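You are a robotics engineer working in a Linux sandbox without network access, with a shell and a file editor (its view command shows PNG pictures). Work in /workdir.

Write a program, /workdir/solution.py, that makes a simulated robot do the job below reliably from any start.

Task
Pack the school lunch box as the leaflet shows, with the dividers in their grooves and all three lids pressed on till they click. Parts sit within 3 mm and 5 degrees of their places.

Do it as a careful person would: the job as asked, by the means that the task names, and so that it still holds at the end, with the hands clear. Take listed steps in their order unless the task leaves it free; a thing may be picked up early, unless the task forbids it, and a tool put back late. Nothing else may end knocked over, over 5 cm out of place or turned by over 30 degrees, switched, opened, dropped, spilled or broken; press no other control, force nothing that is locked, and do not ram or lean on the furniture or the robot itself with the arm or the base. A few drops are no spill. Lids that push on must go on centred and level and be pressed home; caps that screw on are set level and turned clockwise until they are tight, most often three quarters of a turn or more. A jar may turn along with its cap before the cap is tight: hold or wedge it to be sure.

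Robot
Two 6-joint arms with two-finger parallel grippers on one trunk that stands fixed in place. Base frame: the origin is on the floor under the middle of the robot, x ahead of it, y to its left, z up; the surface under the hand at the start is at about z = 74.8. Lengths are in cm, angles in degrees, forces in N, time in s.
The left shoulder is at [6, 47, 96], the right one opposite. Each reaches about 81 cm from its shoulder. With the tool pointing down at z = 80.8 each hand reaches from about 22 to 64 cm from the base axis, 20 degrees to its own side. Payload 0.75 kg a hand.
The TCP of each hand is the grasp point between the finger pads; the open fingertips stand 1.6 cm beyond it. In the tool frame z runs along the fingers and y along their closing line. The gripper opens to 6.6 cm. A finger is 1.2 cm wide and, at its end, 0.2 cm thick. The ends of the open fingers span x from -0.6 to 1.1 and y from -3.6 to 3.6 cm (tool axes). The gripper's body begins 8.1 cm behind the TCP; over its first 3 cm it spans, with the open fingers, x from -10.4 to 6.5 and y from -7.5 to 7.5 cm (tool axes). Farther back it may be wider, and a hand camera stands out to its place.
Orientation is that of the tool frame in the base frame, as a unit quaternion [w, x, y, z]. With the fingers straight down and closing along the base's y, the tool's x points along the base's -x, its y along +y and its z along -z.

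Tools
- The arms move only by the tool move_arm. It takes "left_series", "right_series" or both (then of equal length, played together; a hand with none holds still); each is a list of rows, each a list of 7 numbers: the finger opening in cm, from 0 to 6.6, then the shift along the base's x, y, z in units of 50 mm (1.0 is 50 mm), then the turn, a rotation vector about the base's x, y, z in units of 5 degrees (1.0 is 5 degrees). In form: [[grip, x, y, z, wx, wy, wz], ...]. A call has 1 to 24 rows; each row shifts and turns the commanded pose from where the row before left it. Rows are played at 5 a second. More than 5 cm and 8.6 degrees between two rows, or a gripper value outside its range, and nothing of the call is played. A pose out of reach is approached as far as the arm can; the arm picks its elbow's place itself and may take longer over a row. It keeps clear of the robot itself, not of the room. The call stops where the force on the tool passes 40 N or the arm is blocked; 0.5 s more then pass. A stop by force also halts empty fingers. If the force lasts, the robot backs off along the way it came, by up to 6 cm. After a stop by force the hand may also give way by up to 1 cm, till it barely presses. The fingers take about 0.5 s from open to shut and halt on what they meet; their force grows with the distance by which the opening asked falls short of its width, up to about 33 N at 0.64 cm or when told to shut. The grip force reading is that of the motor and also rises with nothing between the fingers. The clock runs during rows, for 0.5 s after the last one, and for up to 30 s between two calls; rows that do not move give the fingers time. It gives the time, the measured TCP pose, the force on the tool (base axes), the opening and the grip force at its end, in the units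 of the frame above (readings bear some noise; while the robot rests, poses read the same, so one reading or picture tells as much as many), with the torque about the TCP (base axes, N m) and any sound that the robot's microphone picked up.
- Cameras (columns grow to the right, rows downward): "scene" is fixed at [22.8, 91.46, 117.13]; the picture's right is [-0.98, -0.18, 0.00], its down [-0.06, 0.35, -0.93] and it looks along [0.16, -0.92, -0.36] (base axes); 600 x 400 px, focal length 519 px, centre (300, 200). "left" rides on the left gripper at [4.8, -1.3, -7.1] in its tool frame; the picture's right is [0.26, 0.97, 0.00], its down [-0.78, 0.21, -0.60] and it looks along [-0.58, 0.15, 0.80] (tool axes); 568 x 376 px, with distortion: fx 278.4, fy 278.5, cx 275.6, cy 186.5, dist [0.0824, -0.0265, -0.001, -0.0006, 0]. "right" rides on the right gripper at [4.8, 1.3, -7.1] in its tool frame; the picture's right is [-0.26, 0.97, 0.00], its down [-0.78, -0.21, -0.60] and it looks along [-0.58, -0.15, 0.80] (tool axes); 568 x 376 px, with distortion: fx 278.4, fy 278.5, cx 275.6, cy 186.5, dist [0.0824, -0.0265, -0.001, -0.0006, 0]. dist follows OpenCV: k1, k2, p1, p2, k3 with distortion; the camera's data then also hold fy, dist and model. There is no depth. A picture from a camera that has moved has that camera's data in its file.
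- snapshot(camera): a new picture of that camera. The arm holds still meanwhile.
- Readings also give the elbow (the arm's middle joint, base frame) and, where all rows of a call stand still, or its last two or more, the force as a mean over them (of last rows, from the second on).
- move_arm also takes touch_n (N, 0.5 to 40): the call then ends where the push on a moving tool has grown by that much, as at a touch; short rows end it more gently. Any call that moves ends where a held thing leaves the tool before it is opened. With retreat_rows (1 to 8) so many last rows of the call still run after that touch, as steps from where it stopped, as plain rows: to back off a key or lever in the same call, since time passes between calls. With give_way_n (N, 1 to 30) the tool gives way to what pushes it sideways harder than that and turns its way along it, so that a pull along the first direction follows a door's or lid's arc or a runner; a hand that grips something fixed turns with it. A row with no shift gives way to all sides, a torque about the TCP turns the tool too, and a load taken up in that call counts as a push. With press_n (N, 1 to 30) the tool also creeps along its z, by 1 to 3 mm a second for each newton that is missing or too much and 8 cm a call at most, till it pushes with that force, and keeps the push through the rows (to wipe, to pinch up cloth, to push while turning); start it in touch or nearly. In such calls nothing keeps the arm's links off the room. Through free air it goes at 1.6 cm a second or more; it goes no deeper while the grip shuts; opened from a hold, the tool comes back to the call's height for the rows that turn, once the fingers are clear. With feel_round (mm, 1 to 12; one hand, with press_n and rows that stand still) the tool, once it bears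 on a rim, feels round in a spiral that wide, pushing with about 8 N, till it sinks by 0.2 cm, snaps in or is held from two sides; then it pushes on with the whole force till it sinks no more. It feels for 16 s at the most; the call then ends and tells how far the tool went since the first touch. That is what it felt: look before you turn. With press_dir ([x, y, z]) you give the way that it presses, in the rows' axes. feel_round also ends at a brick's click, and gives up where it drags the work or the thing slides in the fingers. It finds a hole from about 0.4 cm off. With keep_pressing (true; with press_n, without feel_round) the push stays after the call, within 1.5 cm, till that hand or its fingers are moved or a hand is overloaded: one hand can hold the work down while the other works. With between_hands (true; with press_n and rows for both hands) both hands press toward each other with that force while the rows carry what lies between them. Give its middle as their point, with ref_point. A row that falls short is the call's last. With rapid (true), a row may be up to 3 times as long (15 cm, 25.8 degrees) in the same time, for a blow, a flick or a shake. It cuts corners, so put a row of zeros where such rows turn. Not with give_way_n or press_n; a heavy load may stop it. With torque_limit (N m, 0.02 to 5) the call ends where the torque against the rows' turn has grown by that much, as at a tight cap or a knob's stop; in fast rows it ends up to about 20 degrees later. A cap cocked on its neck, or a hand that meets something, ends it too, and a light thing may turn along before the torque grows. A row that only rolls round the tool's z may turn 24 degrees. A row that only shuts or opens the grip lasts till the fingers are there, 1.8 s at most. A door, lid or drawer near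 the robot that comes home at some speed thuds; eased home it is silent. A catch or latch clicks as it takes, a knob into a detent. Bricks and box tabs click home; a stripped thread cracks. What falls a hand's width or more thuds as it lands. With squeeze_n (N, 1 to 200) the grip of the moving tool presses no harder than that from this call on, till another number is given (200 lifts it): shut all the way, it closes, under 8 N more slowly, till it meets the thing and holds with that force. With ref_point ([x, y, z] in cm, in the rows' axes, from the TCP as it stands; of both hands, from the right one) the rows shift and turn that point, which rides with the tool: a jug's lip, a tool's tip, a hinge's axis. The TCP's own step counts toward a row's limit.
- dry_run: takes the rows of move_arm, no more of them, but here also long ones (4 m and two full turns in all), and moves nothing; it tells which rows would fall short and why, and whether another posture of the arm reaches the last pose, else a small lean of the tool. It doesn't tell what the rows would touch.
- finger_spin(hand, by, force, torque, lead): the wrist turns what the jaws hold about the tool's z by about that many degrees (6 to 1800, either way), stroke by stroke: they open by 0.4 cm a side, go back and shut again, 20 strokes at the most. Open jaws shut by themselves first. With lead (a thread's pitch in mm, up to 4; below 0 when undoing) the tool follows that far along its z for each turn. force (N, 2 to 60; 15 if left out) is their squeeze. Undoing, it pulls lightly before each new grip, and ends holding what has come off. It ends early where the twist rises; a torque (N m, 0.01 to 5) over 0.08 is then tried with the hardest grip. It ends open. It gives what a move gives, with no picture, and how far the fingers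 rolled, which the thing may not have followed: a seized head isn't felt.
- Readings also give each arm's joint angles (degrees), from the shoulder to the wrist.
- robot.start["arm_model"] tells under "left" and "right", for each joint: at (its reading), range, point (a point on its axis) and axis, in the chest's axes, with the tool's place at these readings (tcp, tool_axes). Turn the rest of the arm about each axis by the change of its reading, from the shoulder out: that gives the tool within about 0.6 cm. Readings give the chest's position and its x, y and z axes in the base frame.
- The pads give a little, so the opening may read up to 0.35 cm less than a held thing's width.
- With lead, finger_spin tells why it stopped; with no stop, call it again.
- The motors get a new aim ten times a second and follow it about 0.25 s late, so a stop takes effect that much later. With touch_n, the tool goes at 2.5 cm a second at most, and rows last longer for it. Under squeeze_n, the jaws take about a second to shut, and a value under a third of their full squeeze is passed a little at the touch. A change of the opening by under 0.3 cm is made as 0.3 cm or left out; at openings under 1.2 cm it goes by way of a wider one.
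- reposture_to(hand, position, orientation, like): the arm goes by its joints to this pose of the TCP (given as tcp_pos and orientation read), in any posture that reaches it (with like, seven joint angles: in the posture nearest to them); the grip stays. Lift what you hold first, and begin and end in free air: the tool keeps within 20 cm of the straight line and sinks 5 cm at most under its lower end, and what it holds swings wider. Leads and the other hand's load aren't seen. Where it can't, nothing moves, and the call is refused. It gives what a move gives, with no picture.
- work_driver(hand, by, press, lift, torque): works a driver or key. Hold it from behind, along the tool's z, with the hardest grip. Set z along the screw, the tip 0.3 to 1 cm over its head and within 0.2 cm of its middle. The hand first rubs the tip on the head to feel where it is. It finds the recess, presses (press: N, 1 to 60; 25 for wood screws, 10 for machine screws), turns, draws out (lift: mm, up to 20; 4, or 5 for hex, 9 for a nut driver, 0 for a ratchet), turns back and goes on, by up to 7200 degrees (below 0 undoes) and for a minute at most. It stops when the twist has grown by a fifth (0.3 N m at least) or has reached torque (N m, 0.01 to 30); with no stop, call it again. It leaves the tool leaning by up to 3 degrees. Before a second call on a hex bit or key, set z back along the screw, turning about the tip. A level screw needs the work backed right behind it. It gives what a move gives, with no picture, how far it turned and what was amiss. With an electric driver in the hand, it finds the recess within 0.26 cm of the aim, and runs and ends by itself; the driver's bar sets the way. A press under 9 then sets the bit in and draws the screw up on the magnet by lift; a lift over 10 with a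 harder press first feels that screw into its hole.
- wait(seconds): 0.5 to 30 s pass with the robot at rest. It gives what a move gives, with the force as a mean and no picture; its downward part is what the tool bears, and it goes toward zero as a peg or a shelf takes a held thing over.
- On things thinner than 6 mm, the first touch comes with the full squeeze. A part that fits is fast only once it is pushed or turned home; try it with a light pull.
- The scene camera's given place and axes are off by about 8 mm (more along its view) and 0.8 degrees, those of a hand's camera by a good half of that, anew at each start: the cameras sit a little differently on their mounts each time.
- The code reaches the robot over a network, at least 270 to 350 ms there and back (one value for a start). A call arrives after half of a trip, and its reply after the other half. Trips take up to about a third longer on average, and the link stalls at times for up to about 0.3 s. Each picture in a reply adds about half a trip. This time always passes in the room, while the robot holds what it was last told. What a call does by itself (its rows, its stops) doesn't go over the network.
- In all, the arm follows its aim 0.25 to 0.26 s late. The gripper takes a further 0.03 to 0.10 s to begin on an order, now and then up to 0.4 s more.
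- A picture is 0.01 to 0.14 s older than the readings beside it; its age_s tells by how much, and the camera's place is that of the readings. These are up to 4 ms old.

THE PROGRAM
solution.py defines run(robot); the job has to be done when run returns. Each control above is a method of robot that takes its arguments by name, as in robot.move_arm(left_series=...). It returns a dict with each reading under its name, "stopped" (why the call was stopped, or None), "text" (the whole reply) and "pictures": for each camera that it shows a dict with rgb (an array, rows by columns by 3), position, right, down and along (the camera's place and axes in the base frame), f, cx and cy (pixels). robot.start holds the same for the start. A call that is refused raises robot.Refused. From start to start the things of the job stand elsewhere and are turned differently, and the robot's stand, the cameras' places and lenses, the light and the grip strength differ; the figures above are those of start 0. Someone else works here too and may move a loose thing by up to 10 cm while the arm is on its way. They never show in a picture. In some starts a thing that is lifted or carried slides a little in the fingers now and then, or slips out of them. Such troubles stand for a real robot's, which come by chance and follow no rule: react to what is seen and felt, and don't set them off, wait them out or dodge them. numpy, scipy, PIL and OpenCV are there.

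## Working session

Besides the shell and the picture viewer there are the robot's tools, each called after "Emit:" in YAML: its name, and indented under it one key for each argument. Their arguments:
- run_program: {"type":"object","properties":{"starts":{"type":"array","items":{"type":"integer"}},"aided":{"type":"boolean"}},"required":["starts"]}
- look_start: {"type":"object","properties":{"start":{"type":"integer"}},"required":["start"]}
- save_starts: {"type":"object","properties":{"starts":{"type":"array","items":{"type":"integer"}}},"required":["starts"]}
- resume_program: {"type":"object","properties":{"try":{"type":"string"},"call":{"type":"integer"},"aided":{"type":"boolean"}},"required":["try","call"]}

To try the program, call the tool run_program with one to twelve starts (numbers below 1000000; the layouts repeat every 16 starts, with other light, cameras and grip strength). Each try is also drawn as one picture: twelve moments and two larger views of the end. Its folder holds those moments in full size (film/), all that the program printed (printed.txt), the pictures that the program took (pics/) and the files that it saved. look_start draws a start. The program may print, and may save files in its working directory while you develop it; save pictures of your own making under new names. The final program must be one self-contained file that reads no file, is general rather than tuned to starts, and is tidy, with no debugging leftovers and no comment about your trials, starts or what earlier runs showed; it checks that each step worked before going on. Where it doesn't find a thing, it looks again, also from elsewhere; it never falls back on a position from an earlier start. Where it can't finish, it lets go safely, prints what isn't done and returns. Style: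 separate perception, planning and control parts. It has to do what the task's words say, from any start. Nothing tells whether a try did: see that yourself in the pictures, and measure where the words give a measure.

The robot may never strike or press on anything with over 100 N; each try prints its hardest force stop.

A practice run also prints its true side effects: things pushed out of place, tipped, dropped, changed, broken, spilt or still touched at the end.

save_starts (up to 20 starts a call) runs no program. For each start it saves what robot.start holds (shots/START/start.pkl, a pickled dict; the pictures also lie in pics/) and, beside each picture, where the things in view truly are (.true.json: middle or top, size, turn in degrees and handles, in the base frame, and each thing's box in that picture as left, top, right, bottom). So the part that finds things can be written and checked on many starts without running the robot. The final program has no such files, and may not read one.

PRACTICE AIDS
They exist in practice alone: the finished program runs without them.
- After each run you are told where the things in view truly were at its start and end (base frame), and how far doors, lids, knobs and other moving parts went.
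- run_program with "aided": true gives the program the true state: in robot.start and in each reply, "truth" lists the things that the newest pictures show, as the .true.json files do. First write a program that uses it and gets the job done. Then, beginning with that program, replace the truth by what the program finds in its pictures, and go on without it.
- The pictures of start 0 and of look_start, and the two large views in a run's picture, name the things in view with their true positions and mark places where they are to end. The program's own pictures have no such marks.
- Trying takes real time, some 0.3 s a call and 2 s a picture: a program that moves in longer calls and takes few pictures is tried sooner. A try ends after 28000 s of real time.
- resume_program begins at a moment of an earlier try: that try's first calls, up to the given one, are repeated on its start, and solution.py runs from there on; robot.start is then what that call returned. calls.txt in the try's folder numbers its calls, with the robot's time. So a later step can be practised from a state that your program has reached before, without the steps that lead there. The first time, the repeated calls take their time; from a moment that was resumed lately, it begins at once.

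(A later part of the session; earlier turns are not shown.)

```bash
cd /workdir && for r in 1 13 10 0; do tail -n1 runs/011_start$r/notes.txt; done; awk '/found True/{f=1} f' runs/011_start1/notes.txt | grep -v "REPLY.*elbow" | cut -c1-190 | sed -n '1,400p' | grep -v "servo\|  go " | head -230
```

```text
 623  2214 END real 1960 cpu 136 pictures 345
1105  4492 END real 4012 cpu 471 pictures 846
 161   577 END real 524 cpu 30 pictures 94
 144   505 END real 422 cpu 41 pictures 99
  33   141 found True []
  33   141 move_to sandwich P[60.5 27.  74.8] <left c2.9 at[0.03 0.  ] y0 l25 t180,0>
  33   141  take sandwich <left c2.9 at[0.03 0.  ] y0 l25 t180,0>
  37   155     #29 adopt sandwich m0.78 [32.36 -3.15 76.01] y47 t0 [31.6, -3.4, 77.4]
  38   159     #30 l satsuma False 25/50 v0.51 
  40   166     grip left 0 -> 4.6 3.3
  41   169     #31 l lunch box None 5/67 v0.74 
  41   169     #31 l sandwich True 80/131 v0.82 true [-14.6 -17.    3.8] foot 2.4 y-43 t1 est [-14.91 -17.1    3.73] y-132.6 t0.6
  41   169     #31 l satsuma None 18/44 v0.39 
  41   169  set_down left goal[60.5 27.  74.8] 2.0
  45   182     #32 l sandwich None 68/131 v0.82 
  50   198     let go, fall 0.00
  50   198 drag P[36.5   9.21 74.8 ]
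  53   208 !! drag Trouble("the lunch box isn't where it should be")
  53   208 PRINT Going on after a mishap: the lunch box isn't where it should be.
  53   208 look_around [lunch box] [46.89 14.21 74.75]
  55   215    #35 adopt lunch box m0.98 [37.66 16.11 74.76] y-0 t0 [37.0, 16.0, 77.1]
  56   220 found True []
  56   220 look_around [lunch box] [37.65 16.09 74.77]
  57   224 found True []
  57   224 drag P[36.5  10.03 74.8 ]
  62   238    grip left 0 -> 0.65 32.7
  68   259  INSPECT lunch box true [36.0, 10.1] 2 est [36.68 10.3 ] 2.2
  68   259 take long divider <left c0.6 at[2.65 0.  ] y0 l-0 t0,0>
  70   265    #42 l box lid None 30/96 v0.31 
  70   265    #42 adopt long divider m1.06 [34.72 49.1  76.  ] y-89 t0 [34.7, 48.8, 78.0]
  73   274    grip left 0 -> 0.19 33.1
  74   277    #44 l long divider True 72/78 v0.32 true [ 0.15 38.62  5.4 ] foot 3.3 y0 t1 est [-0.2  38.71  5.56] y-91.6 t1.1
  74   277 slot_in left goal[0.   3.6  0.33]
  77   291    #45 l long divider True 69/78 v0.32 true [ 0.34  4.09 10.8 ] foot 8.2 y92 t5 est [ 0.28  3.91 10.89] y-0.0 t4.7
  78   296    #46 r long divider True 69/74 v1.17 true [ 0.44  4.09 10.8 ] foot 8.2 y92 t5 est [ 0.28  3.91 10.9 ] y-0.0 t4.3
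  79   299    #47 l long divider True 68/78 v0.32 true [0.33 3.79 7.8 ] foot 5.2 y92 t5 est [0.25 3.54 7.96] y0.1 t4.4
  79   299    #48 r long divider True 70/75 v1.19 true [0.33 3.79 7.8 ] foot 5.2 y92 t5 est [0.24 3.56 7.94] y0.1 t4.5
  80   303    #49 l long divider True 69/78 v0.32 true [0.24 3.89 7.8 ] foot 5.1 y92 t5 est [0.12 3.71 7.91] y0.1 t4.8
  80   303    #50 r long divider True 70/75 v1.19 true [0.24 3.89 7.8 ] foot 5.1 y92 t5 est [0.13 3.71 7.91] y0.1 t4.8
  81   306    #51 l long divider True 69/79 v0.33 true [0.34 3.89 7.8 ] foot 5.1 y92 t5 est [0.23 3.65 7.92] y0.1 t4.7
  81   306    #52 r long divider True 69/75 v1.19 true [0.34 3.89 7.8 ] foot 5.1 y92 t5 est [0.23 3.67 7.92] y0.1 t4.7
  82   310    #53 l long divider True 70/79 v0.33 true [0.24 3.89 7.8 ] foot 5.1 y92 t5 est [0.14 3.69 7.91] y0.2 t5.0
  82   310    #54 r long divider True 71/75 v1.19 true [0.24 3.89 7.8 ] foot 5.1 y92 t5 est [0.14 3.69 7.91] y0.2 t5.0
  85   321    #55 r long divider True 63/65 v1.01 true [-0.13  3.8   5.  ] foot 2.9 y91 t0 est [-0.1   3.59  5.08] y0.3 t0.3
  85   321    #56 l long divider True 77/82 v0.34 true [-0.13  3.8   5.  ] foot 2.9 y91 t0 est [-0.05  3.68  5.13] y0.3 t0.2
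  89   333    let go, fall 0.00
  92   343 INSPECT long divider true [0.07 3.8  2.4 ] foot 0.4 y91 t0 est [0.02 3.61 2.52] y0.1 t0.3
  92   343 DONE long divider true [0.07 3.8  2.4 ] foot 0.4 y91 t0 est [0.02 3.61 2.52] y0.1 t0.3
  92   343 take long divider <left c0.7 at[1.75 0.  ] y180 l-0 t0,0>
  94   350    #59 adopt long divider m1.01 [39.01 49.21 76.  ] y-89 t0 [39.0, 48.8, 78.0]
  97   359    grip left 0 -> 0.19 33.1
  98   362    #61 l long divider True 72/73 v0.55 true [ 3.37 38.55  5.4 ] foot 3.3 y0 t1 est [ 3.21 38.84  5.43] y-91.3 t0.8
  98   362 slot_in left goal[ 0.   -3.6   0.33]
 101   376    #62 l long divider True 74/74 v0.56 true [ 0.03 -3.9  10.6 ] foot 7.5 y-89 t9 est [ 0.23 -3.59 10.84] y179.5 t5.2
 102   380    #63 r long divider True 58/78 v1.22 true [ 0.03 -3.9  10.7 ] foot 7.5 y-89 t9 est [ 0.05 -3.59 10.71] y179.8 t8.0
 103   384    #64 l long divider True 75/75 v0.56 true [ 0.23 -3.8   7.8 ] foot 5.0 y-89 t6 est [ 0.32 -3.44  7.86] y-180.0 t4.7
 103   384    #65 r long divider True 69/75 v1.21 true [ 0.23 -3.8   7.8 ] foot 5.0 y-89 t6 est [ 0.29 -3.45  7.83] y180.0 t4.8
 104   387    #66 l long divider True 75/75 v0.56 true [ 0.13 -3.8   7.8 ] foot 5.0 y-89 t5 est [ 0.22 -3.5   7.81] y180.0 t4.8
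 104   387    #67 r long divider True 72/76 v1.23 true [ 0.13 -3.8   7.8 ] foot 5.0 y-89 t5 est [ 0.21 -3.5   7.79] y180.0 t4.8
 105   391    #68 l long divider True 75/75 v0.56 true [ 0.13 -3.9   7.8 ] foot 5.1 y-89 t5 est [ 0.17 -3.52  7.83] y179.9 t4.8
 105   391    #69 r long divider True 72/76 v1.23 true [ 0.13 -3.9   7.8 ] foot 5.1 y-89 t5 est [ 0.17 -3.53  7.82] y179.9 t4.8
 106   394    #70 l long divider True 74/74 v0.56 true [ 0.03 -3.8   7.9 ] foot 5.1 y-89 t6 est [ 0.07 -3.43  7.91] y179.9 t5.0
 106   394    #71 r long divider True 72/78 v1.25 true [ 0.13 -3.9   7.9 ] foot 5.1 y-89 t5 est [ 0.08 -3.46  7.87] y179.9 t5.0
 109   406    #72 r long divider True 65/66 v1.08 true [ 0.13 -3.8   5.2 ] foot 3.1 y-89 t0 est [ 0.01 -3.65  5.22] y179.8 t0.1
 109   406    #73 l long divider True 74/74 v0.56 true [ 0.13 -3.8   5.2 ] foot 3.1 y-89 t0 est [ 0.06 -3.56  5.26] y179.9 t0.2
 113   418    let go, fall 0.00
 116   428 INSPECT long divider true [ 0.03 -3.8   2.4 ] foot 0.4 y-89 t0 est [ 0.15 -3.58  2.49] y179.9 t0.3
 116   428 DONE long divider true [ 0.03 -3.8   2.4 ] foot 0.4 y-89 t0 est [ 0.15 -3.58  2.49] y179.9 t0.3
 116   428 take short divider <left c0.2 at[0.45 0.  ] y0 l-0 t180,180>
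 121   444    grip left 0 -> 0.19 32.8
 122   447    #78 l short divider True 48/56 v0.52 true [-1.77 24.43  5.4 ] foot 3.3 y0 t1 est [-1.38 24.51  5.42] y-91.6 t0.9
 122   447 slot_in left goal[0.   7.12 0.33]
 125   458    #79 l short divider True 57/57 v0.53 true [ 0.03  7.6  10.7 ] foot 8.0 y2 t12 est [ 0.15  7.68 10.7 ] y-89.8 t11.6
 126   463    #80 r short divider True 26/31 v0.84 true [ 0.13  7.6  10.7 ] foot 8.0 y2 t12 est [ 0.15  7.7  10.78] y-89.8 t11.5
 127   466    #81 l short divider True 57/57 v0.53 true [0.13 7.5  7.8 ] foot 5.2 y2 t12 est [0.15 7.57 7.9 ] y-89.9 t11.7
 127   466    #82 r short divider True 26/31 v0.84 true [0.13 7.5  7.8 ] foot 5.2 y2 t12 est [0.16 7.58 7.92] y-89.9 t11.7
 128   470    #83 l short divider True 57/57 v0.53 true [0.03 7.5  7.8 ] foot 5.2 y2 t12 est [0.12 7.59 7.92] y-89.9 t11.6
 128   470    #84 r short divider True 27/31 v0.84 true [0.03 7.5  7.9 ] foot 5.2 y2 t12 est [0.12 7.6  7.93] y-89.9 t11.6
 129   473    #85 l short divider True 57/57 v0.53 true [0.03 7.5  7.8 ] foot 5.2 y2 t12 est [0.09 7.53 7.91] y-90.0 t11.5
 129   473    #86 r short divider True 26/31 v0.84 true [0.03 7.5  7.8 ] foot 5.2 y2 t12 est [0.09 7.54 7.92] y-90.0 t11.5
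 132   489    #87 r short divider True 20/20 v0.53 true [0.02 7.   5.1 ] foot 3.0 y2 t1 est [0.02 7.03 5.15] y-89.8 t0.4
 132   489    #88 l short divider True 50/51 v0.47 true [0.02 7.   5.1 ] foot 3.0 y2 t1 est [0.06 7.06 5.16] y-89.7 t0.6
 136   501    let go, fall 0.00
 142   524 INSPECT short divider true [-0.08  7.1   2.4 ] foot 0.4 y1 t0 est [0.07 7.01 2.44] y-89.8 t0.0
 142   524 DONE short divider true [-0.08  7.1   2.4 ] foot 0.4 y1 t0 est [0.07 7.01 2.44] y-89.8 t0.0
 142   524 take short divider <left c0.8 at[0.18 0.  ] y0 l15 t180,180>
 147   538    grip left 0 -> 0.19 33.2
 148   541    #95 l short divider True 53/66 v0.60 true [ 2.22 24.26  5.4 ] foot 3.4 y0 t0 est [ 2.39 24.29  5.45] y-91.2 t0.4
 148   541 slot_in left goal[ 0.   -7.12  0.33]
 150   549    #96 l short divider True 66/66 v0.60 true [ 0.37 -7.31 11.  ] foot 8.4 y1 t11 est [ 0.33 -7.4  11.15] y-89.9 t10.9
 151   554    #97 r short divider True 41/44 v0.83 true [ 0.37 -7.41 11.  ] foot 8.4 y1 t11 est [ 0.38 -7.33 11.13] y-89.9 t11.0
 152   557    #98 l short divider True 66/66 v0.60 true [ 0.17 -7.5   7.8 ] foot 5.1 y1 t11 est [ 0.2  -7.48  7.88] y-89.9 t11.1
 152   557    #99 r short divider True 35/42 v0.82 true [ 0.17 -7.5   7.8 ] foot 5.1 y1 t11 est [ 0.2  -7.47  7.87] y-89.9 t11.1
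 153   561    #100 l short divider True 65/66 v0.60 true [-0.03 -7.4   7.6 ] foot 4.9 y1 t12 est [-0.   -7.38  7.67] y-90.3 t11.4
 153   561    #101 r short divider True 34/41 v0.80 true [-0.03 -7.4   7.6 ] foot 4.9 y1 t12 est [ 0.   -7.38  7.67] y-90.2 t11.4
 157   578    #102 r short divider True 29/29 v0.59 true [-0.02 -7.    4.8 ] foot 2.7 y1 t0 est [-0.09 -7.12  4.91] y-90.2 t0.2
 157   578    #103 l short divider True 46/48 v0.44 true [-0.02 -7.    4.8 ] foot 2.7 y1 t0 est [ 0.04 -7.02  4.95] y-90.1 t0.1
 161   590    let go, fall 0.00
 166   611 INSPECT short divider true [ 0.08 -7.    2.4 ] foot 0.4 y1 t0 est [ 0.14 -7.09  2.43] y-90.2 t0.1
 166   611 DONE short divider true [ 0.08 -7.    2.4 ] foot 0.4 y1 t0 est [ 0.14 -7.09  2.43] y-90.2 t0.1
 166   611 move_to satsuma P[ 39.5 -24.   76. ] <right c0.0 at[0.35 0.  ] y0 l5 t45,30>
 166   611  take satsuma <right c0.0 at[0.35 0.  ] y0 l5 t45,30>
 172   635     grip right 0 -> 5.13 5.5
 173   638     #109 r satsuma True 100/123 v0.91 true [  3.21 -22.26   5.  ] foot 3.0 y-90 t0 est [  3.01 -22.31   5.21] y43.0 t0.5
 173   638  set_down right goal[ 39.5 -24.   76. ] 2.0
 176   647     #110 r satsuma True 108/123 v0.92 true [  0.9  -34.32   9.8 ] foot 7.7 y-105 t1 est [  0.5  -34.36  10.07] y28.0 t0.3
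 181   661     let go, fall 0.00
 181   661 move_to freezer block P[ 38.5 -11.   76. ] <right c7.8 at[-1.69  0.  ] y0 l30 t0,180>
 181   661  take freezer block <right c7.8 at[-1.69  0.  ] y0 l30 t0,180>
 186   676     grip right 0 -> 5.32 33.4
 187   678     #113 r freezer block True 130/131 v0.49 true [ 19.04 -21.04   3.3 ] foot 2.4 y1 t1 est [ 19.04 -21.31   3.39] y88.9 t1.0
 187   678  set_down right goal[ 38.5 -11.   76. ] 2.0
 188   682   REPLY stopped in row 6 (right hand): the held thing left the tool; the commanded pose is now the measured one
 188   682  !! set_down Trouble('the right arm was stopped: stopped in row 6 (right hand): the held thing left the tool; the commanded pose is now the measured one')
 188   682 !! move_to Trouble('the right arm was stopped: stopped in row 6 (right hand): the held thing left the tool; the commanded pose is now the measured one')
 188   682 PRINT Going on after a mishap: the right arm was stopped: stopped in row 6 (right hand): the held thing left the tool; the commanded pose is now the measured one.
 188   682 put_back right
 188   682  set_down right goal[ 57.57 -10.19  76.  ] 2.0
 188   682   anchor P[ 56.7  -12.32  86.46]
 192   689  !! set_down Trouble("the freezer block isn't where it should be")
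 192   689 !! put_back Trouble("the freezer block isn't where it should be")
 192   689 PRINT Going on after a mishap: the freezer block isn't where it should be.
 192   689 look_around [freezer block] [ 57.56 -10.16  83.11]
 193   693    #114 adopt freezer block m1.08 [ 57.13 -11.05  76.  ] y90 t0 [56.1, -11.4, 76.8]
 194   697 found True []
 194   697 move_to freezer block P[ 38.5 -11.   76. ] <right c7.3 at[-1.58  0.  ] y0 l25 t0,180>
 194   697  take freezer block <right c7.3 at[-1.58  0.  ] y0 l25 t0,180>
 199   712     grip right 0 -> 5.32 32.8
 200   714     #118 r freezer block True 132/132 v0.48 true [ 18.62 -21.83   3.3 ] foot 2.5 y0 t1 est [ 18.59 -22.06   3.46] y88.2 t0.6
 200   714  set_down right goal[ 38.5 -11.   76. ] 2.0
 203   724     #119 r freezer block True 132/132 v0.48 true [ -0.07 -21.3    8.8 ] foot 7.9 y30 t0 est [ -0.16 -21.24   8.82] y118.5 t0.2
 208   738     let go, fall 0.00
 208   738 take freezer block <left c13.5 at[-0.29  0.  ] y0 l35 t180,0>
 214   779    grip left 0 -> 5.32 33.6
 215   782    #122 l freezer block True 122/136 v0.46 true [  0.24 -20.81   3.  ] foot 2.1 y29 t1 est [  0.1  -20.84   3.09] y-62.7 t0.3
 215   782 set_down left goal[0.   0.   0.33] 4.869999999999999
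 218   792    #123 l freezer block True 132/136 v0.46 true [ 0.  -0.   8.7] foot 7.8 y92 t1 est [-0.05  0.02  8.84] y0.1 t0.5
 219   797    #124 r freezer block True 60/66 v0.75 true [ 0.  -0.   8.8] foot 7.9 y92 t1 est [-0.02 -0.01  8.82] y0.2 t0.3
 220   801    #125 l freezer block True 111/136 v0.46 true [ 0. -0.  6.] foot 5.1 y92 t0 est [ 0.08 -0.02  6.03] y-0.0 t0.4
 220   801    #126 r freezer block True 54/56 v0.64 true [ 0.1 -0.   6. ] foot 5.1 y92 t0 est [ 0.06 -0.    6.02] y-0.0 t0.5
 221   805    #127 l freezer block True 131/136 v0.47 true [ 0.  -0.   4.7] foot 3.9 y92 t0 est [ 0.08 -0.08  4.82] y-0.2 t0.5
 221   805    #128 r freezer block True 23/24 v0.28 true [ 0.  -0.   4.7] foot 3.9 y92 t0 est [ 0.09 -0.04  4.79] y-0.2 t0.5
 225   816    let go, fall 3.02
 228   828 INSPECT freezer block true [0.  0.1 1.2] foot 0.4 y92 t0 est [0.21 0.09 1.14] y0.3 t0.6
 228   828 slide freezer block [0.   0.   1.55] [-0.2 -0.1 -0. ]
 229   830    grip left 0 -> 0.0 23.4
 241   869  INSPECT freezer block true [ 0.2 -0.2  1.2] foot 0.4 y92 t0 est [ 0.72 -0.15  1.06] y0.5 t0.6
 241   869 slide freezer block [0.   0.   1.55] [-0.72  0.12  0.  ]
 242   872    grip left 0 -> 0.0 24.9
 254   911  INSPECT freezer block true [-0.11 -0.4   1.2 ] foot 0.4 y92 t0 est [ 0.33 -0.1   0.92] y1.1 t0.9
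 254   911 slide freezer block [0.   0.   1.55] [-0.33  0.08  0.  ]
 255   913    grip left 0 -> 0.0 26.1
 258   925    #137 l freezer block None 51/107 v0.45 
 267   952  INSPECT freezer block true [-0.11 -0.5   1.2 ] foot 0.4 y92 t0 est [ 0.31 -0.22  0.93] y1.1 t1.0
 267   952 slide freezer block [0.   0.   1.55] [-0.31  0.2   0.  ]
 268   954    grip left 0 -> 0.0 25.2
 271   966    #140 l freezer block None 54/56 v0.25 
 280   993  INSPECT freezer block true [-0.11 -0.5   1.2 ] foot 0.4 y92 t0 est [ 0.23 -0.23  0.94] y1.2 t1.1
 280   993 DONE freezer block true [-0.11 -0.5   1.2 ] foot 0.4 y92 t0 est [ 0.23 -0.23  0.94] y1.2 t1.1
 280   993 take sandwich <left c3.1 at[0.2 0. ] y0 l15 t0,0>
 285  1011    grip left 0 -> 4.67 2.8
 286  1013    #145 l sandwich True 82/133 v0.83 true [23.18 16.1   2.9 ] foot 1.5 y90 t0 est [23.3  15.85  3.  ] y-1.7 t2.1
 286  1013 set_down left goal[3.5  0.   1.88] 3.3199999999999994
 290  1028    #146 l sandwich True 107/145 v0.88 true [3.41 0.34 9.4 ] foot 7.9 y91 t2 est [3.44 0.13 9.51] y-0.0 t0.8
 291  1033    #147 r sandwich True 40/45 v0.80 true [3.51 0.34 9.5 ] foot 8.0 y91 t2 est [3.45 0.15 9.6 ] y-0.1 t0.8
 292  1036    #148 l sandwich True 98/144 v0.87 true [3.6  0.24 6.4 ] foot 5.0 y91 t1 est [3.66 0.05 6.61] y0.2 t0.3
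 292  1036    #149 r sandwich True 39/44 v0.79 true [3.61 0.34 6.4 ] foot 5.0 y91 t1 est [3.63 0.07 6.65] y0.1 t0.4
 293  1040    #150 l sandwich True 101/144 v0.88 true [3.51 0.44 4.2 ] foot 2.8 y91 t1 est [3.49 0.19 4.46] y0.1 t0.1
 293  1040    #151 r sandwich True 22/22 v0.39 true [3.51 0.34 4.3 ] foot 2.8 y91 t1 est [3.48 0.2  4.45] y0.0 t0.2
 294  1044    #152 l sandwich True 96/136 v0.83 true [3.6  0.24 4.2 ] foot 2.7 y91 t1 est [3.59 0.07 4.37] y0.0 t0.2
 294  1044    #153 r sandwich True 21/21 v0.38 true [3.6  0.24 4.2 ] foot 2.7 y91 t1 est [3.57 0.07 4.35] y0.0 t0.2
 298  1055    let go, fall 0.53
 301  1066 INSPECT sandwich true [3.6  0.24 3.4 ] foot 2.0 y91 t0 est [3.65 0.17 3.41] y-0.3 t0.1
 301  1066 shift sandwich goal[3.5  0.   1.88]
 301  1066  take sandwich <left c0.4 at[0.45 0.  ] y0 l-0 t0,0> 0.15
 307  1089     grip left 0 -> 4.64 2.9
 308  1091     #158 l sandwich True 89/122 v0.80 true [3.71 0.44 3.5 ] foot 2.1 y91 t0 est [3.68 0.24 3.58] y0.1 t1.1
 309  1096    #159 l sandwich True 90/122 v0.80 true [3.71 0.34 3.6 ] foot 2.2 y91 t0 est [3.76 0.17 3.68] y0.2 t1.2
 309  1096    #160 r sandwich True 30/35 v0.65 true [3.71 0.34 3.6 ] foot 2.2 y91 t0 est [3.74 0.17 3.68] y0.2 t1.1
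 310  1100    #161 l sandwich True 90/122 v0.80 true [3.71 0.34 3.5 ] foot 2.1 y91 t1 est [3.69 0.15 3.59] y0.2 t0.3
 310  1100    #162 r sandwich True 28/34 v0.63 true [3.71 0.34 3.5 ] foot 2.1 y91 t1 est [3.69 0.14 3.6 ] y0.2 t0.3
 310  1100    #162 r short divider None 21/42 v0.64 
 311  1104    #163 l sandwich True 91/123 v0.81 true [3.7  0.24 3.4 ] foot 2.0 y91 t0 est [ 3.68 -0.01  3.47] y0.1 t0.4
 311  1104    #164 r sandwich True 30/34 v0.63 true [3.7  0.24 3.4 ] foot 2.0 y91 t0 est [ 3.7  -0.    3.48] y0.1 t0.4
 312  1108    #165 l sandwich True 90/123 v0.81 true [3.61 0.34 3.4 ] foot 2.0 y91 t0 est [3.62 0.08 3.48] y0.0 t0.1
 312  1108    #166 r sandwich True 30/35 v0.64 true [3.61 0.34 3.4 ] foot 2.0 y91 t0 est [3.62 0.08 3.48] y0.0 t0.1
 312  1108    #166 r short divider None 24/42 v0.64 
 315  1116    let go, fall 0.00
 319  1134 INSPECT sandwich true [3.61 0.34 3.4 ] foot 2.0 y91 t0 est [3.67 0.26 3.41] y-0.1 t0.1
 319  1134 shift sandwich goal[3.5  0.   1.88]
 319  1134 shift sandwich goal[3.5  0.   1.88]
 319  1134 shift sandwich goal[3.5  0.   1.88]
 319  1134 DONE sandwich true [3.61 0.34 3.4 ] foot 2.0 y91 t0 est [3.67 0.26 3.41] y-0.1 t0.1
 319  1134 move_to sandwich P[36.5 -8.  76. ] <right c0.5 at[0.53 0.  ] y0 l-5 t0,180>
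 319  1134  take sandwich <right c0.5 at[0.53 0.  ] y0 l-5 t0,180>
 321  1142     #169 adopt sandwich m0.80 [ 31.64 -31.11  75.64] y81 t9 [30.5, -31.3, 77.1]
 321  1142 move_to sandwich P[36.5 -8.  76. ] <right c0.3 at[0.45 0.  ] y0 l-0 t0,180>
 321  1142  take sandwich <right c0.3 at[0.45 0.  ] y0 l-0 t0,180>
 323  1147     #170 adopt sandwich m0.89 [ 31.71 -31.18  75.7 ] y80 t12 [30.5, -31.3, 77.1]
 326  1160     grip right 0 -> 4.64 4.2
 327  1163     #172 r sandwich True 116/139 v0.73 true [ -7.22 -41.28   4.3 ] foot 1.9 y170 t15 est [ -7.85 -41.22   4.31] y79.7 t15.3
 327  1163  set_down right goal[36.5 -8.  76. ] 2.0
 330  1173     #173 r sandwich True 110/138 v0.73 true [ -1.51 -17.98   9.2 ] foot 7.7 y-135 t1 est [ -1.94 -18.21   9.26] y133.1 t0.3
 335  1188     let go, fall 0.00
 335  1188 take sandwich <left c4.5 at[-0.06  0.  ] y0 l30 t180,0>
 341  1210    grip left 0 -> 4.52 3.9
 342  1213    #176 l sandwich True 79/128 v0.84 true [ -1.41 -17.78   4.2 ] foot 2.8 y-135 t0 est [ -1.69 -17.99   4.19] y-46.4 t1.5
 342  1213 set_down left goal[-3.5   0.    1.88] 3.3199999999999994
 345  1222    #177 l sandwich True 89/133 v0.84 true [-3.5   0.26  9.3 ] foot 7.8 y-89 t1 est [-3.48  0.11  9.31] y-0.3 t0.4
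 346  1227    #178 r sandwich True 38/43 v0.77 true [-3.5   0.26  9.3 ] foot 7.8 y-89 t1 est [-3.57  0.13  9.43] y-0.4 t0.3
 347  1231    #179 l sandwich True 96/139 v0.86 true [-3.3   0.16  6.5 ] foot 5.0 y-89 t1 est [-3.41  0.02  6.63] y-0.2 t0.5
 347  1231    #180 r sandwich True 35/41 v0.73 true [-3.3   0.16  6.5 ] foot 5.0 y-89 t1 est [-3.44  0.05  6.63] y-0.2 t0.6
 348  1235    #181 l sandwich False 23/86 v0.54 
 348  1235    #181 l short divider None 15/24 v0.26 
 349  1239    #183 l sandwich False 23/86 v0.54 
 349  1239    #183 l short divider None 12/24 v0.26 
 349  1239    #184 r sandwich True 19/20 v0.36 true [-3.4   0.16  4.4 ] foot 2.9 y-89 t1 est [-3.5   0.02  4.49] y0.0 t0.4
 353  1250    let go, fall 0.64
 354  1254   #185 l sandwich None 35/65 v0.94 
 358  1271 INSPECT sandwich true [-3.3   0.16  3.4 ] foot 2.0 y-89 t0 est [-3.31  0.2   3.37] y-0.0 t0.1
 358  1271 shift sandwich goal[-3.5   0.    1.88]
 358  1271  take sandwich <left c0.1 at[0.45 0.  ] y0 l-0 t0,0> 0.15
 360  1277     #188 l freezer block False 9/58 v0.46 
 361  1281     #189 l freezer block False 9/83 v0.54 
 363  1288     grip left 0 -> 4.64 3.0
 364  1290     #190 l sandwich True 81/114 v0.80 true [-3.3   0.16  3.6 ] foot 2.2 y-89 t0 est [-2.9   0.15  3.21] y-0.1 t0.8
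 364  1290     #190 l freezer block None 3/68 v0.42 
 365  1295    #191 l sandwich True 82/115 v0.80 true [-3.2   0.06  3.6 ] foot 2.2 y-89 t0 est [-2.89  0.05  3.29] y-0.1 t0.5
 365  1295    #191 l freezer block None 7/73 v0.44 
 366  1299    #193 l sandwich True 79/114 v0.80 true [-3.8   0.17  3.7 ] foot 2.3 y-89 t1 est [-3.39  0.07  3.34] y-0.0 t0.1
 366  1299    #193 l freezer block None 5/62 v0.39 
 367  1302    #195 l sandwich True 79/114 v0.80 true [-3.8   0.17  3.7 ] foot 2.3 y-89 t1 est [-3.44  0.1   3.36] y0.0 t0.0
 367  1302    #195 l freezer block None 3/62 v0.39 
 369  1309    let go, fall 0.00
```

```bash
cd /workdir && cat > dev/nt.sh <<'E'
#!/bin/bash
# nt.sh run from to : notes without routine tracking lines
awk -v a=$2 -v b=$3 '$1>=a && $1<=b' /workdir/runs/$1/notes.txt | grep -v "servo\|  go \| True [0-9]*/\| None [0-9]*/\|  grip .* 0 -> 0.0\|^ *[0-9]* *[0-9]* DONE" | sed 's/the commanded pose is now the measured one//; s/  */ /g' | cut -c1-${4:-170}
E
chmod +x dev/nt.sh; dev/nt.sh 011_start1 369 640 | grep -v "False" | awk '!(/brought/ && n++>3)' | head -150
```

```text
 369 1309 let go, fall 0.00
 373 1325 INSPECT sandwich true [-3.8 0.07 3.4 ] foot 2.0 y-89 t0 est [-3.74 0.15 3.33] y-0.0 t0.1
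 373 1325 shift sandwich goal[-3.5 0. 1.88]
 373 1325 take sandwich <left c0.1 at[0.45 0. ] y0 l-0 t0,0> 0.15
 379 1348 grip left 0 -> 4.64 2.6
 385 1370 let go, fall 0.00
 389 1387 INSPECT sandwich true [-3.9 0.17 3.4 ] foot 2.0 y-89 t0 est [-3.78 0.37 3.26] y-0.2 t0.1
 389 1387 shift sandwich goal[-3.5 0. 1.88]
 389 1387 shift sandwich goal[-3.5 0. 1.88]
 389 1387 take purple pot <left c4.9 at[-0.46 0. ] y0 l45 t-45,-90>
 395 1409 grip left 0 -> 5.36 33.5
 396 1411 set_down left goal[3.83 7.13 0.33] 4.869999999999999
 409 1458 let go, fall 0.00
 413 1476 INSPECT purple pot true [3.9 7.1 2.9] foot 0.4 y-133 t0 est [4. 7.1 2.94] y-89.8 t0.1
 413 1476 take yellow pot <right c6.3 at[-0.46 0. ] y0 l45 t75,60>
 418 1491 grip right 0 -> 5.05 32.0
 419 1494 set_down right goal[-3.83 7.13 0.33] 4.869999999999999
 432 1540 let go, fall 0.20
 436 1558 INSPECT yellow pot true [-3.9 7. 2.9] foot 0.4 y-105 t0 est [-3.84 7.03 2.94] y60.0 t0.2
 436 1558 move_to purple pot lid P[35.5 -7. 76. ] <right c0.6 at[0.14 0. ] y0 l15 t15,60>
 436 1558 take purple pot lid <right c0.6 at[0.14 0. ] y0 l15 t15,60>
 441 1574 grip right 0 -> 5.51 33.4
 442 1577 set_down right goal[35.5 -7. 76. ] 2.0
 450 1601 let go, fall 0.00
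 450 1601 take purple pot lid <left c2.1 at[-0.19 0. ] y0 l30 t-120,45>
 456 1621 grip left 0 -> 5.59 33.3
 457 1624 set_down left goal[0. 0. 4.47] 1.3
 465 1654 let go, fall 0.00
 468 1664 INSPECT purple pot lid true [3.9 7.2 5.5] foot 4.9 y-29 t0 est [3.93 7.14 5.59] y-44.8 t0.2
 468 1664 press purple pot lid [10,15,20,26]
 476 1687 push 10 [42.29 17.35 82.43]
 478 1691 REPLY heard: snap
 478 1691 push 15 [42.23 17.38 82.32]
 483 1707 INSPECT purple pot lid true [3.9 7.3 5.4] foot 4.8 y-29 t0 est [3.88 7.21 5.55] y-44.9 t0.4
 483 1707 take yellow pot lid <right c6.7 at[-0.49 0. ] y0 l45 t90,0>
 486 1718 REPLY the right forearm leant on something, up to 17 N
 487 1722 REPLY the right forearm leant on something, up to 22 N
 488 1724 REPLY the right forearm leant on something, up to 15 N
 489 1726 REPLY the right forearm leant on something, up to 14 N
 489 1726 !! take Trouble("the yellow pot lid isn't where it should be")
 489 1726 PRINT Going on after a mishap: the yellow pot lid isn't where it should be.
 489 1726 look_around [yellow pot lid] [ 48.92 -25.98 76.01]
 490 1729 REPLY the right forearm leant on something, up to 13 N
 491 1734 #264 adopt yellow pot lid m1.05 [ 48.48 -31.54 75.51] y-0 t13 [47.6, -31.9, 76.1]
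 492 1738 found True []
 492 1738 take yellow pot lid <right c6.2 at[-0.49 0. ] y0 l45 t-75,0>
 496 1749 #266 adopt yellow pot lid m0.94 [ 48.44 -31.47 75.42] y-0 t12 [47.6, -31.9, 76.1]
 499 1758 grip right 0 -> 5.59 33.0
 500 1760 set_down right goal[0. 0. 4.47] 1.3
 512 1804 let go, fall 0.00
 516 1822 INSPECT yellow pot lid true [-3.8 7. 5.5] foot 4.9 y109 t0 est [-3.84 7.01 5.59] y59.9 t0.5
 516 1822 press yellow pot lid [10,15,20,26]
 524 1845 push 10 [34.58 17.12 82.41]
 525 1848 REPLY heard: snap
 526 1849 push 15 [34.54 17.19 82.3 ]
 531 1865 INSPECT yellow pot lid true [-3.8 7.1 5.4] foot 4.8 y109 t0 est [-3.89 7.13 5.52] y59.9 t0.7
 531 1865 take muffin <right c4.4 at[-0.01 0. ] y0 l25 t60,45>
 536 1882 grip right 0 -> 4.75 2.3
 537 1885 set_down right goal[ 3.83 -7.13 0.33] 4.869999999999999
 549 1928 let go, fall 0.77
 553 1945 INSPECT muffin true [ 3.4 -7. 2.7] foot 0.4 y-174 t0 est [ 3.62 -7.02 2.79] y44.9 t0.2
 553 1945 shift muffin goal[ 3.83 -7.13 0.33]
 553 1945 take muffin <left c0.7 at[0.18 0. ] y0 l15 t-90,-90> 0.15
 559 1971 grip left 0 -> 4.29 6.0
 567 1998 let go, fall 0.00
 571 2015 INSPECT muffin true [ 4.1 -7. 2.7] foot 0.4 y-176 t0 est [ 4.14 -7.16 2.81] y-45.0 t0.2
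 571 2015 shift muffin goal[ 3.83 -7.13 0.33]
 571 2015 take muffin <left c1.5 at[0.27 0. ] y0 l10 t0,0> 0.15
 577 2038 grip left 0 -> 4.52 4.0
 585 2065 let go, fall 0.00
 589 2082 INSPECT muffin true [ 4. -6.9 2.7] foot 0.4 y-177 t0 est [ 4.02 -7.04 2.8 ] y-44.7 t0.2
 589 2082 take satsuma <right c5.3 at[0.03 0. ] y0 l20 t0,45>
 594 2100 grip right 0 -> 5.17 4.6
 595 2103 set_down right goal[-3.83 -7.13 0.33] 4.869999999999999
 606 2140 let go, fall 1.54
 610 2156 INSPECT satsuma true [-3.6 -7. 2.4] foot 0.4 y-90 t0 est [-3.59 -7.09 2.56] y45.3 t0.0
 610 2156 shift satsuma goal[-3.83 -7.13 0.33]
 610 2156 take satsuma <left c0.2 at[0.24 0. ] y0 l10 t-90,-90> 0.15
 616 2189 grip left 0 -> 4.52 5.6
 619 2201 REPLY stopped in row 7 (left hand): the held thing left the tool; 
 619 2201 !! shift Trouble('the left arm was stopped: stopped in row 7 (left hand): the held thing left the tool; ')
 619 2201 PRINT Going on after a mishap: the left arm was stopped: stopped in row 7 (left hand): the held thing left the tool; .
 619 2201 put_back left
 619 2201 set_down left goal[ 39.54 -23.98 76.13] 2.0
 619 2201 !! set_down Trouble("the satsuma can't be brought to its place")
 619 2201 !! put_back Trouble("the satsuma can't be brought to its place")
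 619 2201 PRINT Going on after a mishap: the satsuma can't be brought to its place.
 619 2201 put_back left
 619 2201 set_down left goal[ 39.54 -23.98 76.13] 2.0
 619 2201 !! set_down Trouble("the satsuma can't be brought to its place")
 619 2201 put_back left
 619 2201 set_down left goal[ 39.54 -23.98 76.13] 2.0
 619 2201 put_back left
 619 2201 set_down left goal[ 39.54 -23.98 76.13] 2.0
 619 2201 put_back left
 619 2201 set_down left goal[ 39.54 -23.98 76.13] 2.0
 619 2201 put_back left
 619 2201 set_down left goal[ 39.54 -23.98 76.13] 2.0
 619 2201 put_back left
 619 2201 set_down left goal[ 39.54 -23.98 76.13] 2.0
 619 2201 put_back left
 619 2201 set_down left goal[ 39.54 -23.98 76.13] 2.0
 619 2201 put_back left
 619 2201 set_down left goal[ 39.54 -23.98 76.13] 2.0
 619 2201 put_back left
 619 2201 set_down left goal[ 39.54 -23.98 76.13] 2.0
 619 2201 put_back left
 619 2201 set_down left goal[ 39.54 -23.98 76.13] 2.0
 619 2201 put_back left
 619 2201 set_down left goal[ 39.54 -23.98 76.13] 2.0
 619 2201 put_back left
 619 2201 set_down left goal[ 39.54 -23.98 76.13] 2.0
 619 2201 put_back left
 619 2201 set_down left goal[ 39.54 -23.98 76.13] 2.0
 619 2201 PRINT Giving up: the satsuma can't be put in its place.
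 619 2201 put_back left
 619 2201 set_down left goal[ 39.54 -23.98 76.13] 2.0
 620 2204 anchor P[34.01 2.41 89.79]
 623 2214 PRINT Not done: satsuma, box lid.
 623 2214 END real 1960 cpu 136 pictures 345
```

```bash
cd /workdir && dev/nt.sh 011_start13 20 700 | grep -v "False\|take \|set_down\|let go, fall 0.00\|  adopt" | head -150 | cut -c1-140
```

```text
 20 78 #16 adopt sandwich m1.10 [ 33.67 -22.86 76. ] y131 t0 [33.7, -22.5, 77.4]
 20 78 #16 adopt yellow pot m1.10 [ 49. -21.46 76. ] y0 t0 [49.0, -21.2, 78.5]
 20 78 #16 adopt sandwich m1.10 [ 35.21 -32.07 75.99] y0 t0 [35.2, -31.7, 77.4]
 20 78 #16 adopt yellow pot lid m1.08 [ 48.98 -31.3 76. ] y0 t0 [49.0, -31.0, 76.6]
 20 78 #16 adopt muffin m1.07 [ 41.59 -25.82 76. ] y-0 t0 [41.6, -25.5, 78.3]
 20 78 #16 adopt freezer block m1.00 [ 57.58 -15.62 76. ] y90 t0 [57.5, -15.4, 76.8]
 20 78 #16 adopt purple pot m0.87 [ 30.09 -14.01 75.48] y0 t15 [29.4, -13.7, 77.8]
 22 88 #18 adopt satsuma m1.10 [32.1 -0.41 74.8 ] y-0 t0 [32.2, -0.3, 76.8]
 22 88 #18 adopt purple pot lid m1.02 [ 57.38 -31.13 76. ] y-0 t0 [57.5, -31.0, 76.6]
 31 126 found True []
 31 126 move_to satsuma P[ 39. -12. 76.] <right c0.2 at[0.24 0. ] y0 l10 t60,45>
 36 143 grip right 0 -> 5.2 4.2
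 45 168 drag P[36. 4.78 74.8 ]
 51 187 grip left 0 -> 0.67 23.7
 57 208 INSPECT lunch box true [36.4, 5.0] 0 est [36.1 4.96] 0.4
 59 214 #35 adopt long divider m1.01 [34.18 43.85 76. ] y-90 t0 [34.7, 43.8, 78.0]
 62 223 grip left 0 -> 0.2 23.0
 63 226 slot_in left goal[0. 3.6 0.33]
 82 296 INSPECT long divider true [0. 3.9 2.4] foot 0.4 y90 t0 est [0.15 3.61 2.47] y0.1 t0.3
 84 303 #52 adopt long divider m1.04 [38.49 43.92 76. ] y-90 t0 [39.0, 43.8, 78.0]
 87 311 grip left 0 -> 0.2 23.4
 88 314 slot_in left goal[ 0. -3.6 0.33]
 106 382 INSPECT long divider true [-0.1 -3.9 2.4] foot 0.4 y-90 t0 est [ 0.04 -3.56 2.43] y-180.0 t0.3
 111 396 grip left 0 -> 0.2 23.1
 112 399 slot_in left goal[0. 7.12 0.33]
 130 467 INSPECT short divider true [0. 7. 2.4] foot 0.4 y0 t0 est [0.09 6.95 2.43] y-89.6 t0.3
 135 482 grip left 0 -> 0.2 23.1
 136 485 slot_in left goal[ 0. -7.12 0.33]
 148 533 !! slot_in Trouble('the short divider missed its grooves')
 148 533 PRINT Going on after a mishap: the short divider missed its grooves.
 148 533 slot_in left goal[ 0. -7.12 0.33]
 158 572 !! slot_in Trouble('the short divider missed its grooves')
 158 572 PRINT Going on after a mishap: the short divider missed its grooves.
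 158 572 slot_in left goal[ 0. -7.12 0.33]
 176 637 INSPECT short divider true [-0.02 -7.1 2.4 ] foot 0.4 y1 t0 est [ 0.08 -7.04 2.4 ] y-89.9 t0.2
 181 656 grip right 0 -> 5.35 23.2
 196 705 let go, fall 2.97
 200 722 INSPECT freezer block true [0. 0. 1.2] foot 0.4 y-89 t0 est [0.51 0. 1.16] y0.3 t0.1
 200 722 slide freezer block [0. 0. 1.55] [-0.51 -0.01 -0. ]
 213 763 INSPECT freezer block true [-0.1 -0.4 1.2] foot 0.4 y-89 t0 est [ 0.42 -0.29 1.13] y0.2 t0.2
 213 763 slide freezer block [0. 0. 1.55] [-0.42 0.29 -0. ]
 226 805 INSPECT freezer block true [-0.1 -0.6 1.2] foot 0.4 y-89 t0 est [ 0. -0.48 1.08] y-0.1 t0.3
 226 805 slide freezer block [0. 0. 1.55] [-0.01 0.48 0. ]
 239 846 INSPECT freezer block true [-0.1 -0.4 1.2] foot 0.4 y-89 t0 est [-0.07 -0.36 1.11] y0.1 t0.3
 239 846 slide freezer block [0. 0. 1.55] [ 0.07 0.36 -0. ]
 252 887 INSPECT freezer block true [ 0.1 -0.7 1.2] foot 0.4 y-90 t0 est [ 0.53 -0.84 1.15] y-0.2 t0.2
 257 905 grip right 0 -> 4.64 3.0
 269 946 let go, fall 0.33
 274 965 INSPECT sandwich true [3.7 0. 3.4] foot 2.0 y-90 t0 est [3.7 0.01 3.37] y-0.1 t0.1
 274 965 shift sandwich goal[3.5 0. 1.88]
 280 986 grip left 0 -> 4.66 2.6
 292 1030 INSPECT sandwich true [3.8 0.2 3.4] foot 2.0 y-89 t0 est [3.83 0.18 3.35] y0.2 t0.1
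 292 1030 shift sandwich goal[3.5 0. 1.88]
 299 1054 grip left 0 -> 4.66 2.4
 311 1101 INSPECT sandwich true [3.7 0.1 3.4] foot 2.0 y-90 t0 est [3.76 0.06 3.35] y179.7 t0.0
 311 1101 shift sandwich goal[3.5 0. 1.88]
 317 1122 grip left 0 -> 4.66 2.1
 329 1166 INSPECT sandwich true [3.8 0.23 3.4 ] foot 2.0 y-89 t0 est [3.91 0.27 3.34] y0.0 t0.2
 329 1166 shift sandwich goal[3.5 0. 1.88]
 334 1184 grip right 0 -> 4.64 3.0
 349 1235 let go, fall 0.76
 355 1262 INSPECT sandwich true [-3.5 -0.04 3.4 ] foot 2.0 y90 t0 est [-3.46 -0.09 3.32] y-0.3 t0.0
 357 1268 #226 adopt purple pot m0.90 [ 29.97 -14. 75.27] y0 t16 [29.4, -13.8, 77.8]
 360 1278 grip left 0 -> 5.33 22.8
 381 1356 INSPECT purple pot true [4. 6.7 2.9] foot 0.4 y1 t0 est [4.13 6.77 2.99] y-59.5 t0.5
 381 1356 shift purple pot goal[3.83 7.13 0.33]
 387 1376 grip left 0 -> 5.38 23.1
 398 1413 INSPECT purple pot true [4.2 6.8 2.9] foot 0.4 y1 t0 est [4.19 6.95 2.98] y-44.5 t0.1
 398 1413 shift purple pot goal[3.83 7.13 0.33]
 404 1433 grip left 0 -> 5.38 23.2
 416 1475 INSPECT purple pot true [4.18 6.87 2.9 ] foot 0.4 y1 t0 est [4.28 6.87 2.87] y-44.1 t0.1
 416 1475 shift purple pot goal[3.83 7.13 0.33]
 422 1495 grip left 0 -> 5.38 23.0
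 434 1538 INSPECT purple pot true [4.2 6.9 2.9] foot 0.4 y1 t0 est [4.21 6.84 2.87] y-44.0 t0.1
 434 1538 shift purple pot goal[3.83 7.13 0.33]
 440 1558 grip left 0 -> 5.38 23.4
 452 1600 INSPECT purple pot true [3.78 6.97 2.9 ] foot 0.4 y0 t0 est [3.92 7.07 2.97] y-43.8 t0.2
 457 1615 grip right 0 -> 5.11 22.9
 475 1682 INSPECT yellow pot true [-3.72 7.04 2.9 ] foot 0.4 y-76 t0 est [-3.75 7.14 2.97] y59.7 t0.1
 480 1697 grip right 0 -> 5.54 23.3
 496 1758 INSPECT purple pot lid true [3.78 6.97 5.5 ] foot 4.9 y-14 t0 est [3.75 7.11 5.52] y61.2 t0.6
 496 1758 press purple pot lid [10,15,20,26]
 503 1780 REPLY heard: snap
 504 1782 push 10 [42.05 9.53 83.08]
 509 1798 INSPECT purple pot lid true [3.78 7.07 5.4 ] foot 4.8 y-14 t0 est [3.63 7.14 5.48] y61.3 t0.8
 514 1813 grip right 0 -> 5.62 23.3
 527 1864 INSPECT yellow pot lid true [-3.43 7.24 5.5 ] foot 4.9 y-36 t0 est [-3.54 7.3 5.6 ] y59.5 t0.3
 527 1864 press yellow pot lid [10,15,20,26]
 534 1886 REPLY heard: snap
 535 1887 push 10 [34.56 10.03 82.99]
 540 1903 INSPECT yellow pot lid true [-3.33 7.34 5.4 ] foot 4.8 y-36 t0 est [-3.46 7.39 5.53] y59.7 t0.7
 545 1920 grip right 0 -> 4.9 2.5
 558 1964 let go, fall 0.57
 562 1980 INSPECT muffin true [ 3.14 -7.75 2.7 ] foot 0.4 y-74 t0 est [ 3.25 -7.72 2.78] y45.3 t0.2
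 562 1980 shift muffin goal[ 3.83 -7.13 0.33]
 562 1980 shift muffin goal[ 3.83 -7.13 0.33]
 562 1980 shift muffin goal[ 3.83 -7.13 0.33]
 562 1980 shift muffin goal[ 3.83 -7.13 0.33]
 567 2025 grip right 0 -> 5.18 4.7
 581 2073 let go, fall 1.28
 585 2090 INSPECT satsuma true [-3.78 -7.07 2.4 ] foot 0.4 y-152 t0 est [-3.69 -7.15 2.62] y119.9 t0.1
 590 2105 grip left 0 -> 1.55 23.2
 609 2176 PRINT Going on after a mishap: the box lid isn't where it should be.
 609 2176 look_around [box lid] [38. 2.61 78.7 ]
 641 2326 PRINT Going on after a mishap: the box lid isn't to be seen.
 641 2326 look_around [box lid] [38.2 2.75 78.62]
 674 2479 PRINT Going on after a mishap: the box lid isn't to be seen.
 674 2479 look_around [box lid] [38.96 2.55 78.66]
```

```bash
cd /workdir && grep -n "^48[3-9]\|^49[01]" runs/011_start1/calls.txt | cut -c1-250 | head; awk '$1>=135 && $1<=150' runs/011_start10/notes.txt | cut -c1-170 | head -20; grep -h "leant\|heard\|stopped" runs/011_*/notes.txt | grep REPLY | sed 's/^ *[0-9]* *[0-9]* *//' | cut -c1-120 | sort | uniq -c
```

```text
483:483 1121.0 s move_arm
484:484 1124.3 s move_arm
485:485 1124.7 s snapshot
486:486 1129.0 s move_arm
487:487 1133.5 s move_arm
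488:488 1133.9 s snapshot
489:489 1138.1 s move_arm
490:490 1142.2 s move_arm
491:491 1142.6 s snapshot
 135   484    let go, fall 0.00
 136   488   #84 l short divider None 14/27 v0.53 
 140   504   #86 l short divider False 9/23 v0.45 
 142   514   #87 r short divider None 14/27 v0.59 
 146   532 INSPECT short divider true [0.08 7.1  2.4 ] foot 0.4 y0 t0 est [0.17 7.08 2.35] y-89.7 t0.1
 146   532 DONE short divider true [0.08 7.1  2.4 ] foot 0.4 y0 t0 est [0.17 7.08 2.35] y-89.7 t0.1
 146   532 take short divider <left c5.6 at[-0.39  0.  ] y0 l45 t180,180>
 149   542    #91 l lunch box None 86/157 v0.74 
      4 REPLY heard: snap
      1 REPLY stopped in row 6 (right hand): the held thing left the tool; the commanded pose is now the measured one
      1 REPLY stopped in row 7 (left hand): the held thing left the tool; the commanded pose is now the measured one
      1 REPLY the right forearm leant on something, up to 13 N
      1 REPLY the right forearm leant on something, up to 14 N
      1 REPLY the right forearm leant on something, up to 15 N
      1 REPLY the right forearm leant on something, up to 17 N
      1 REPLY the right forearm leant on something, up to 22 N
```

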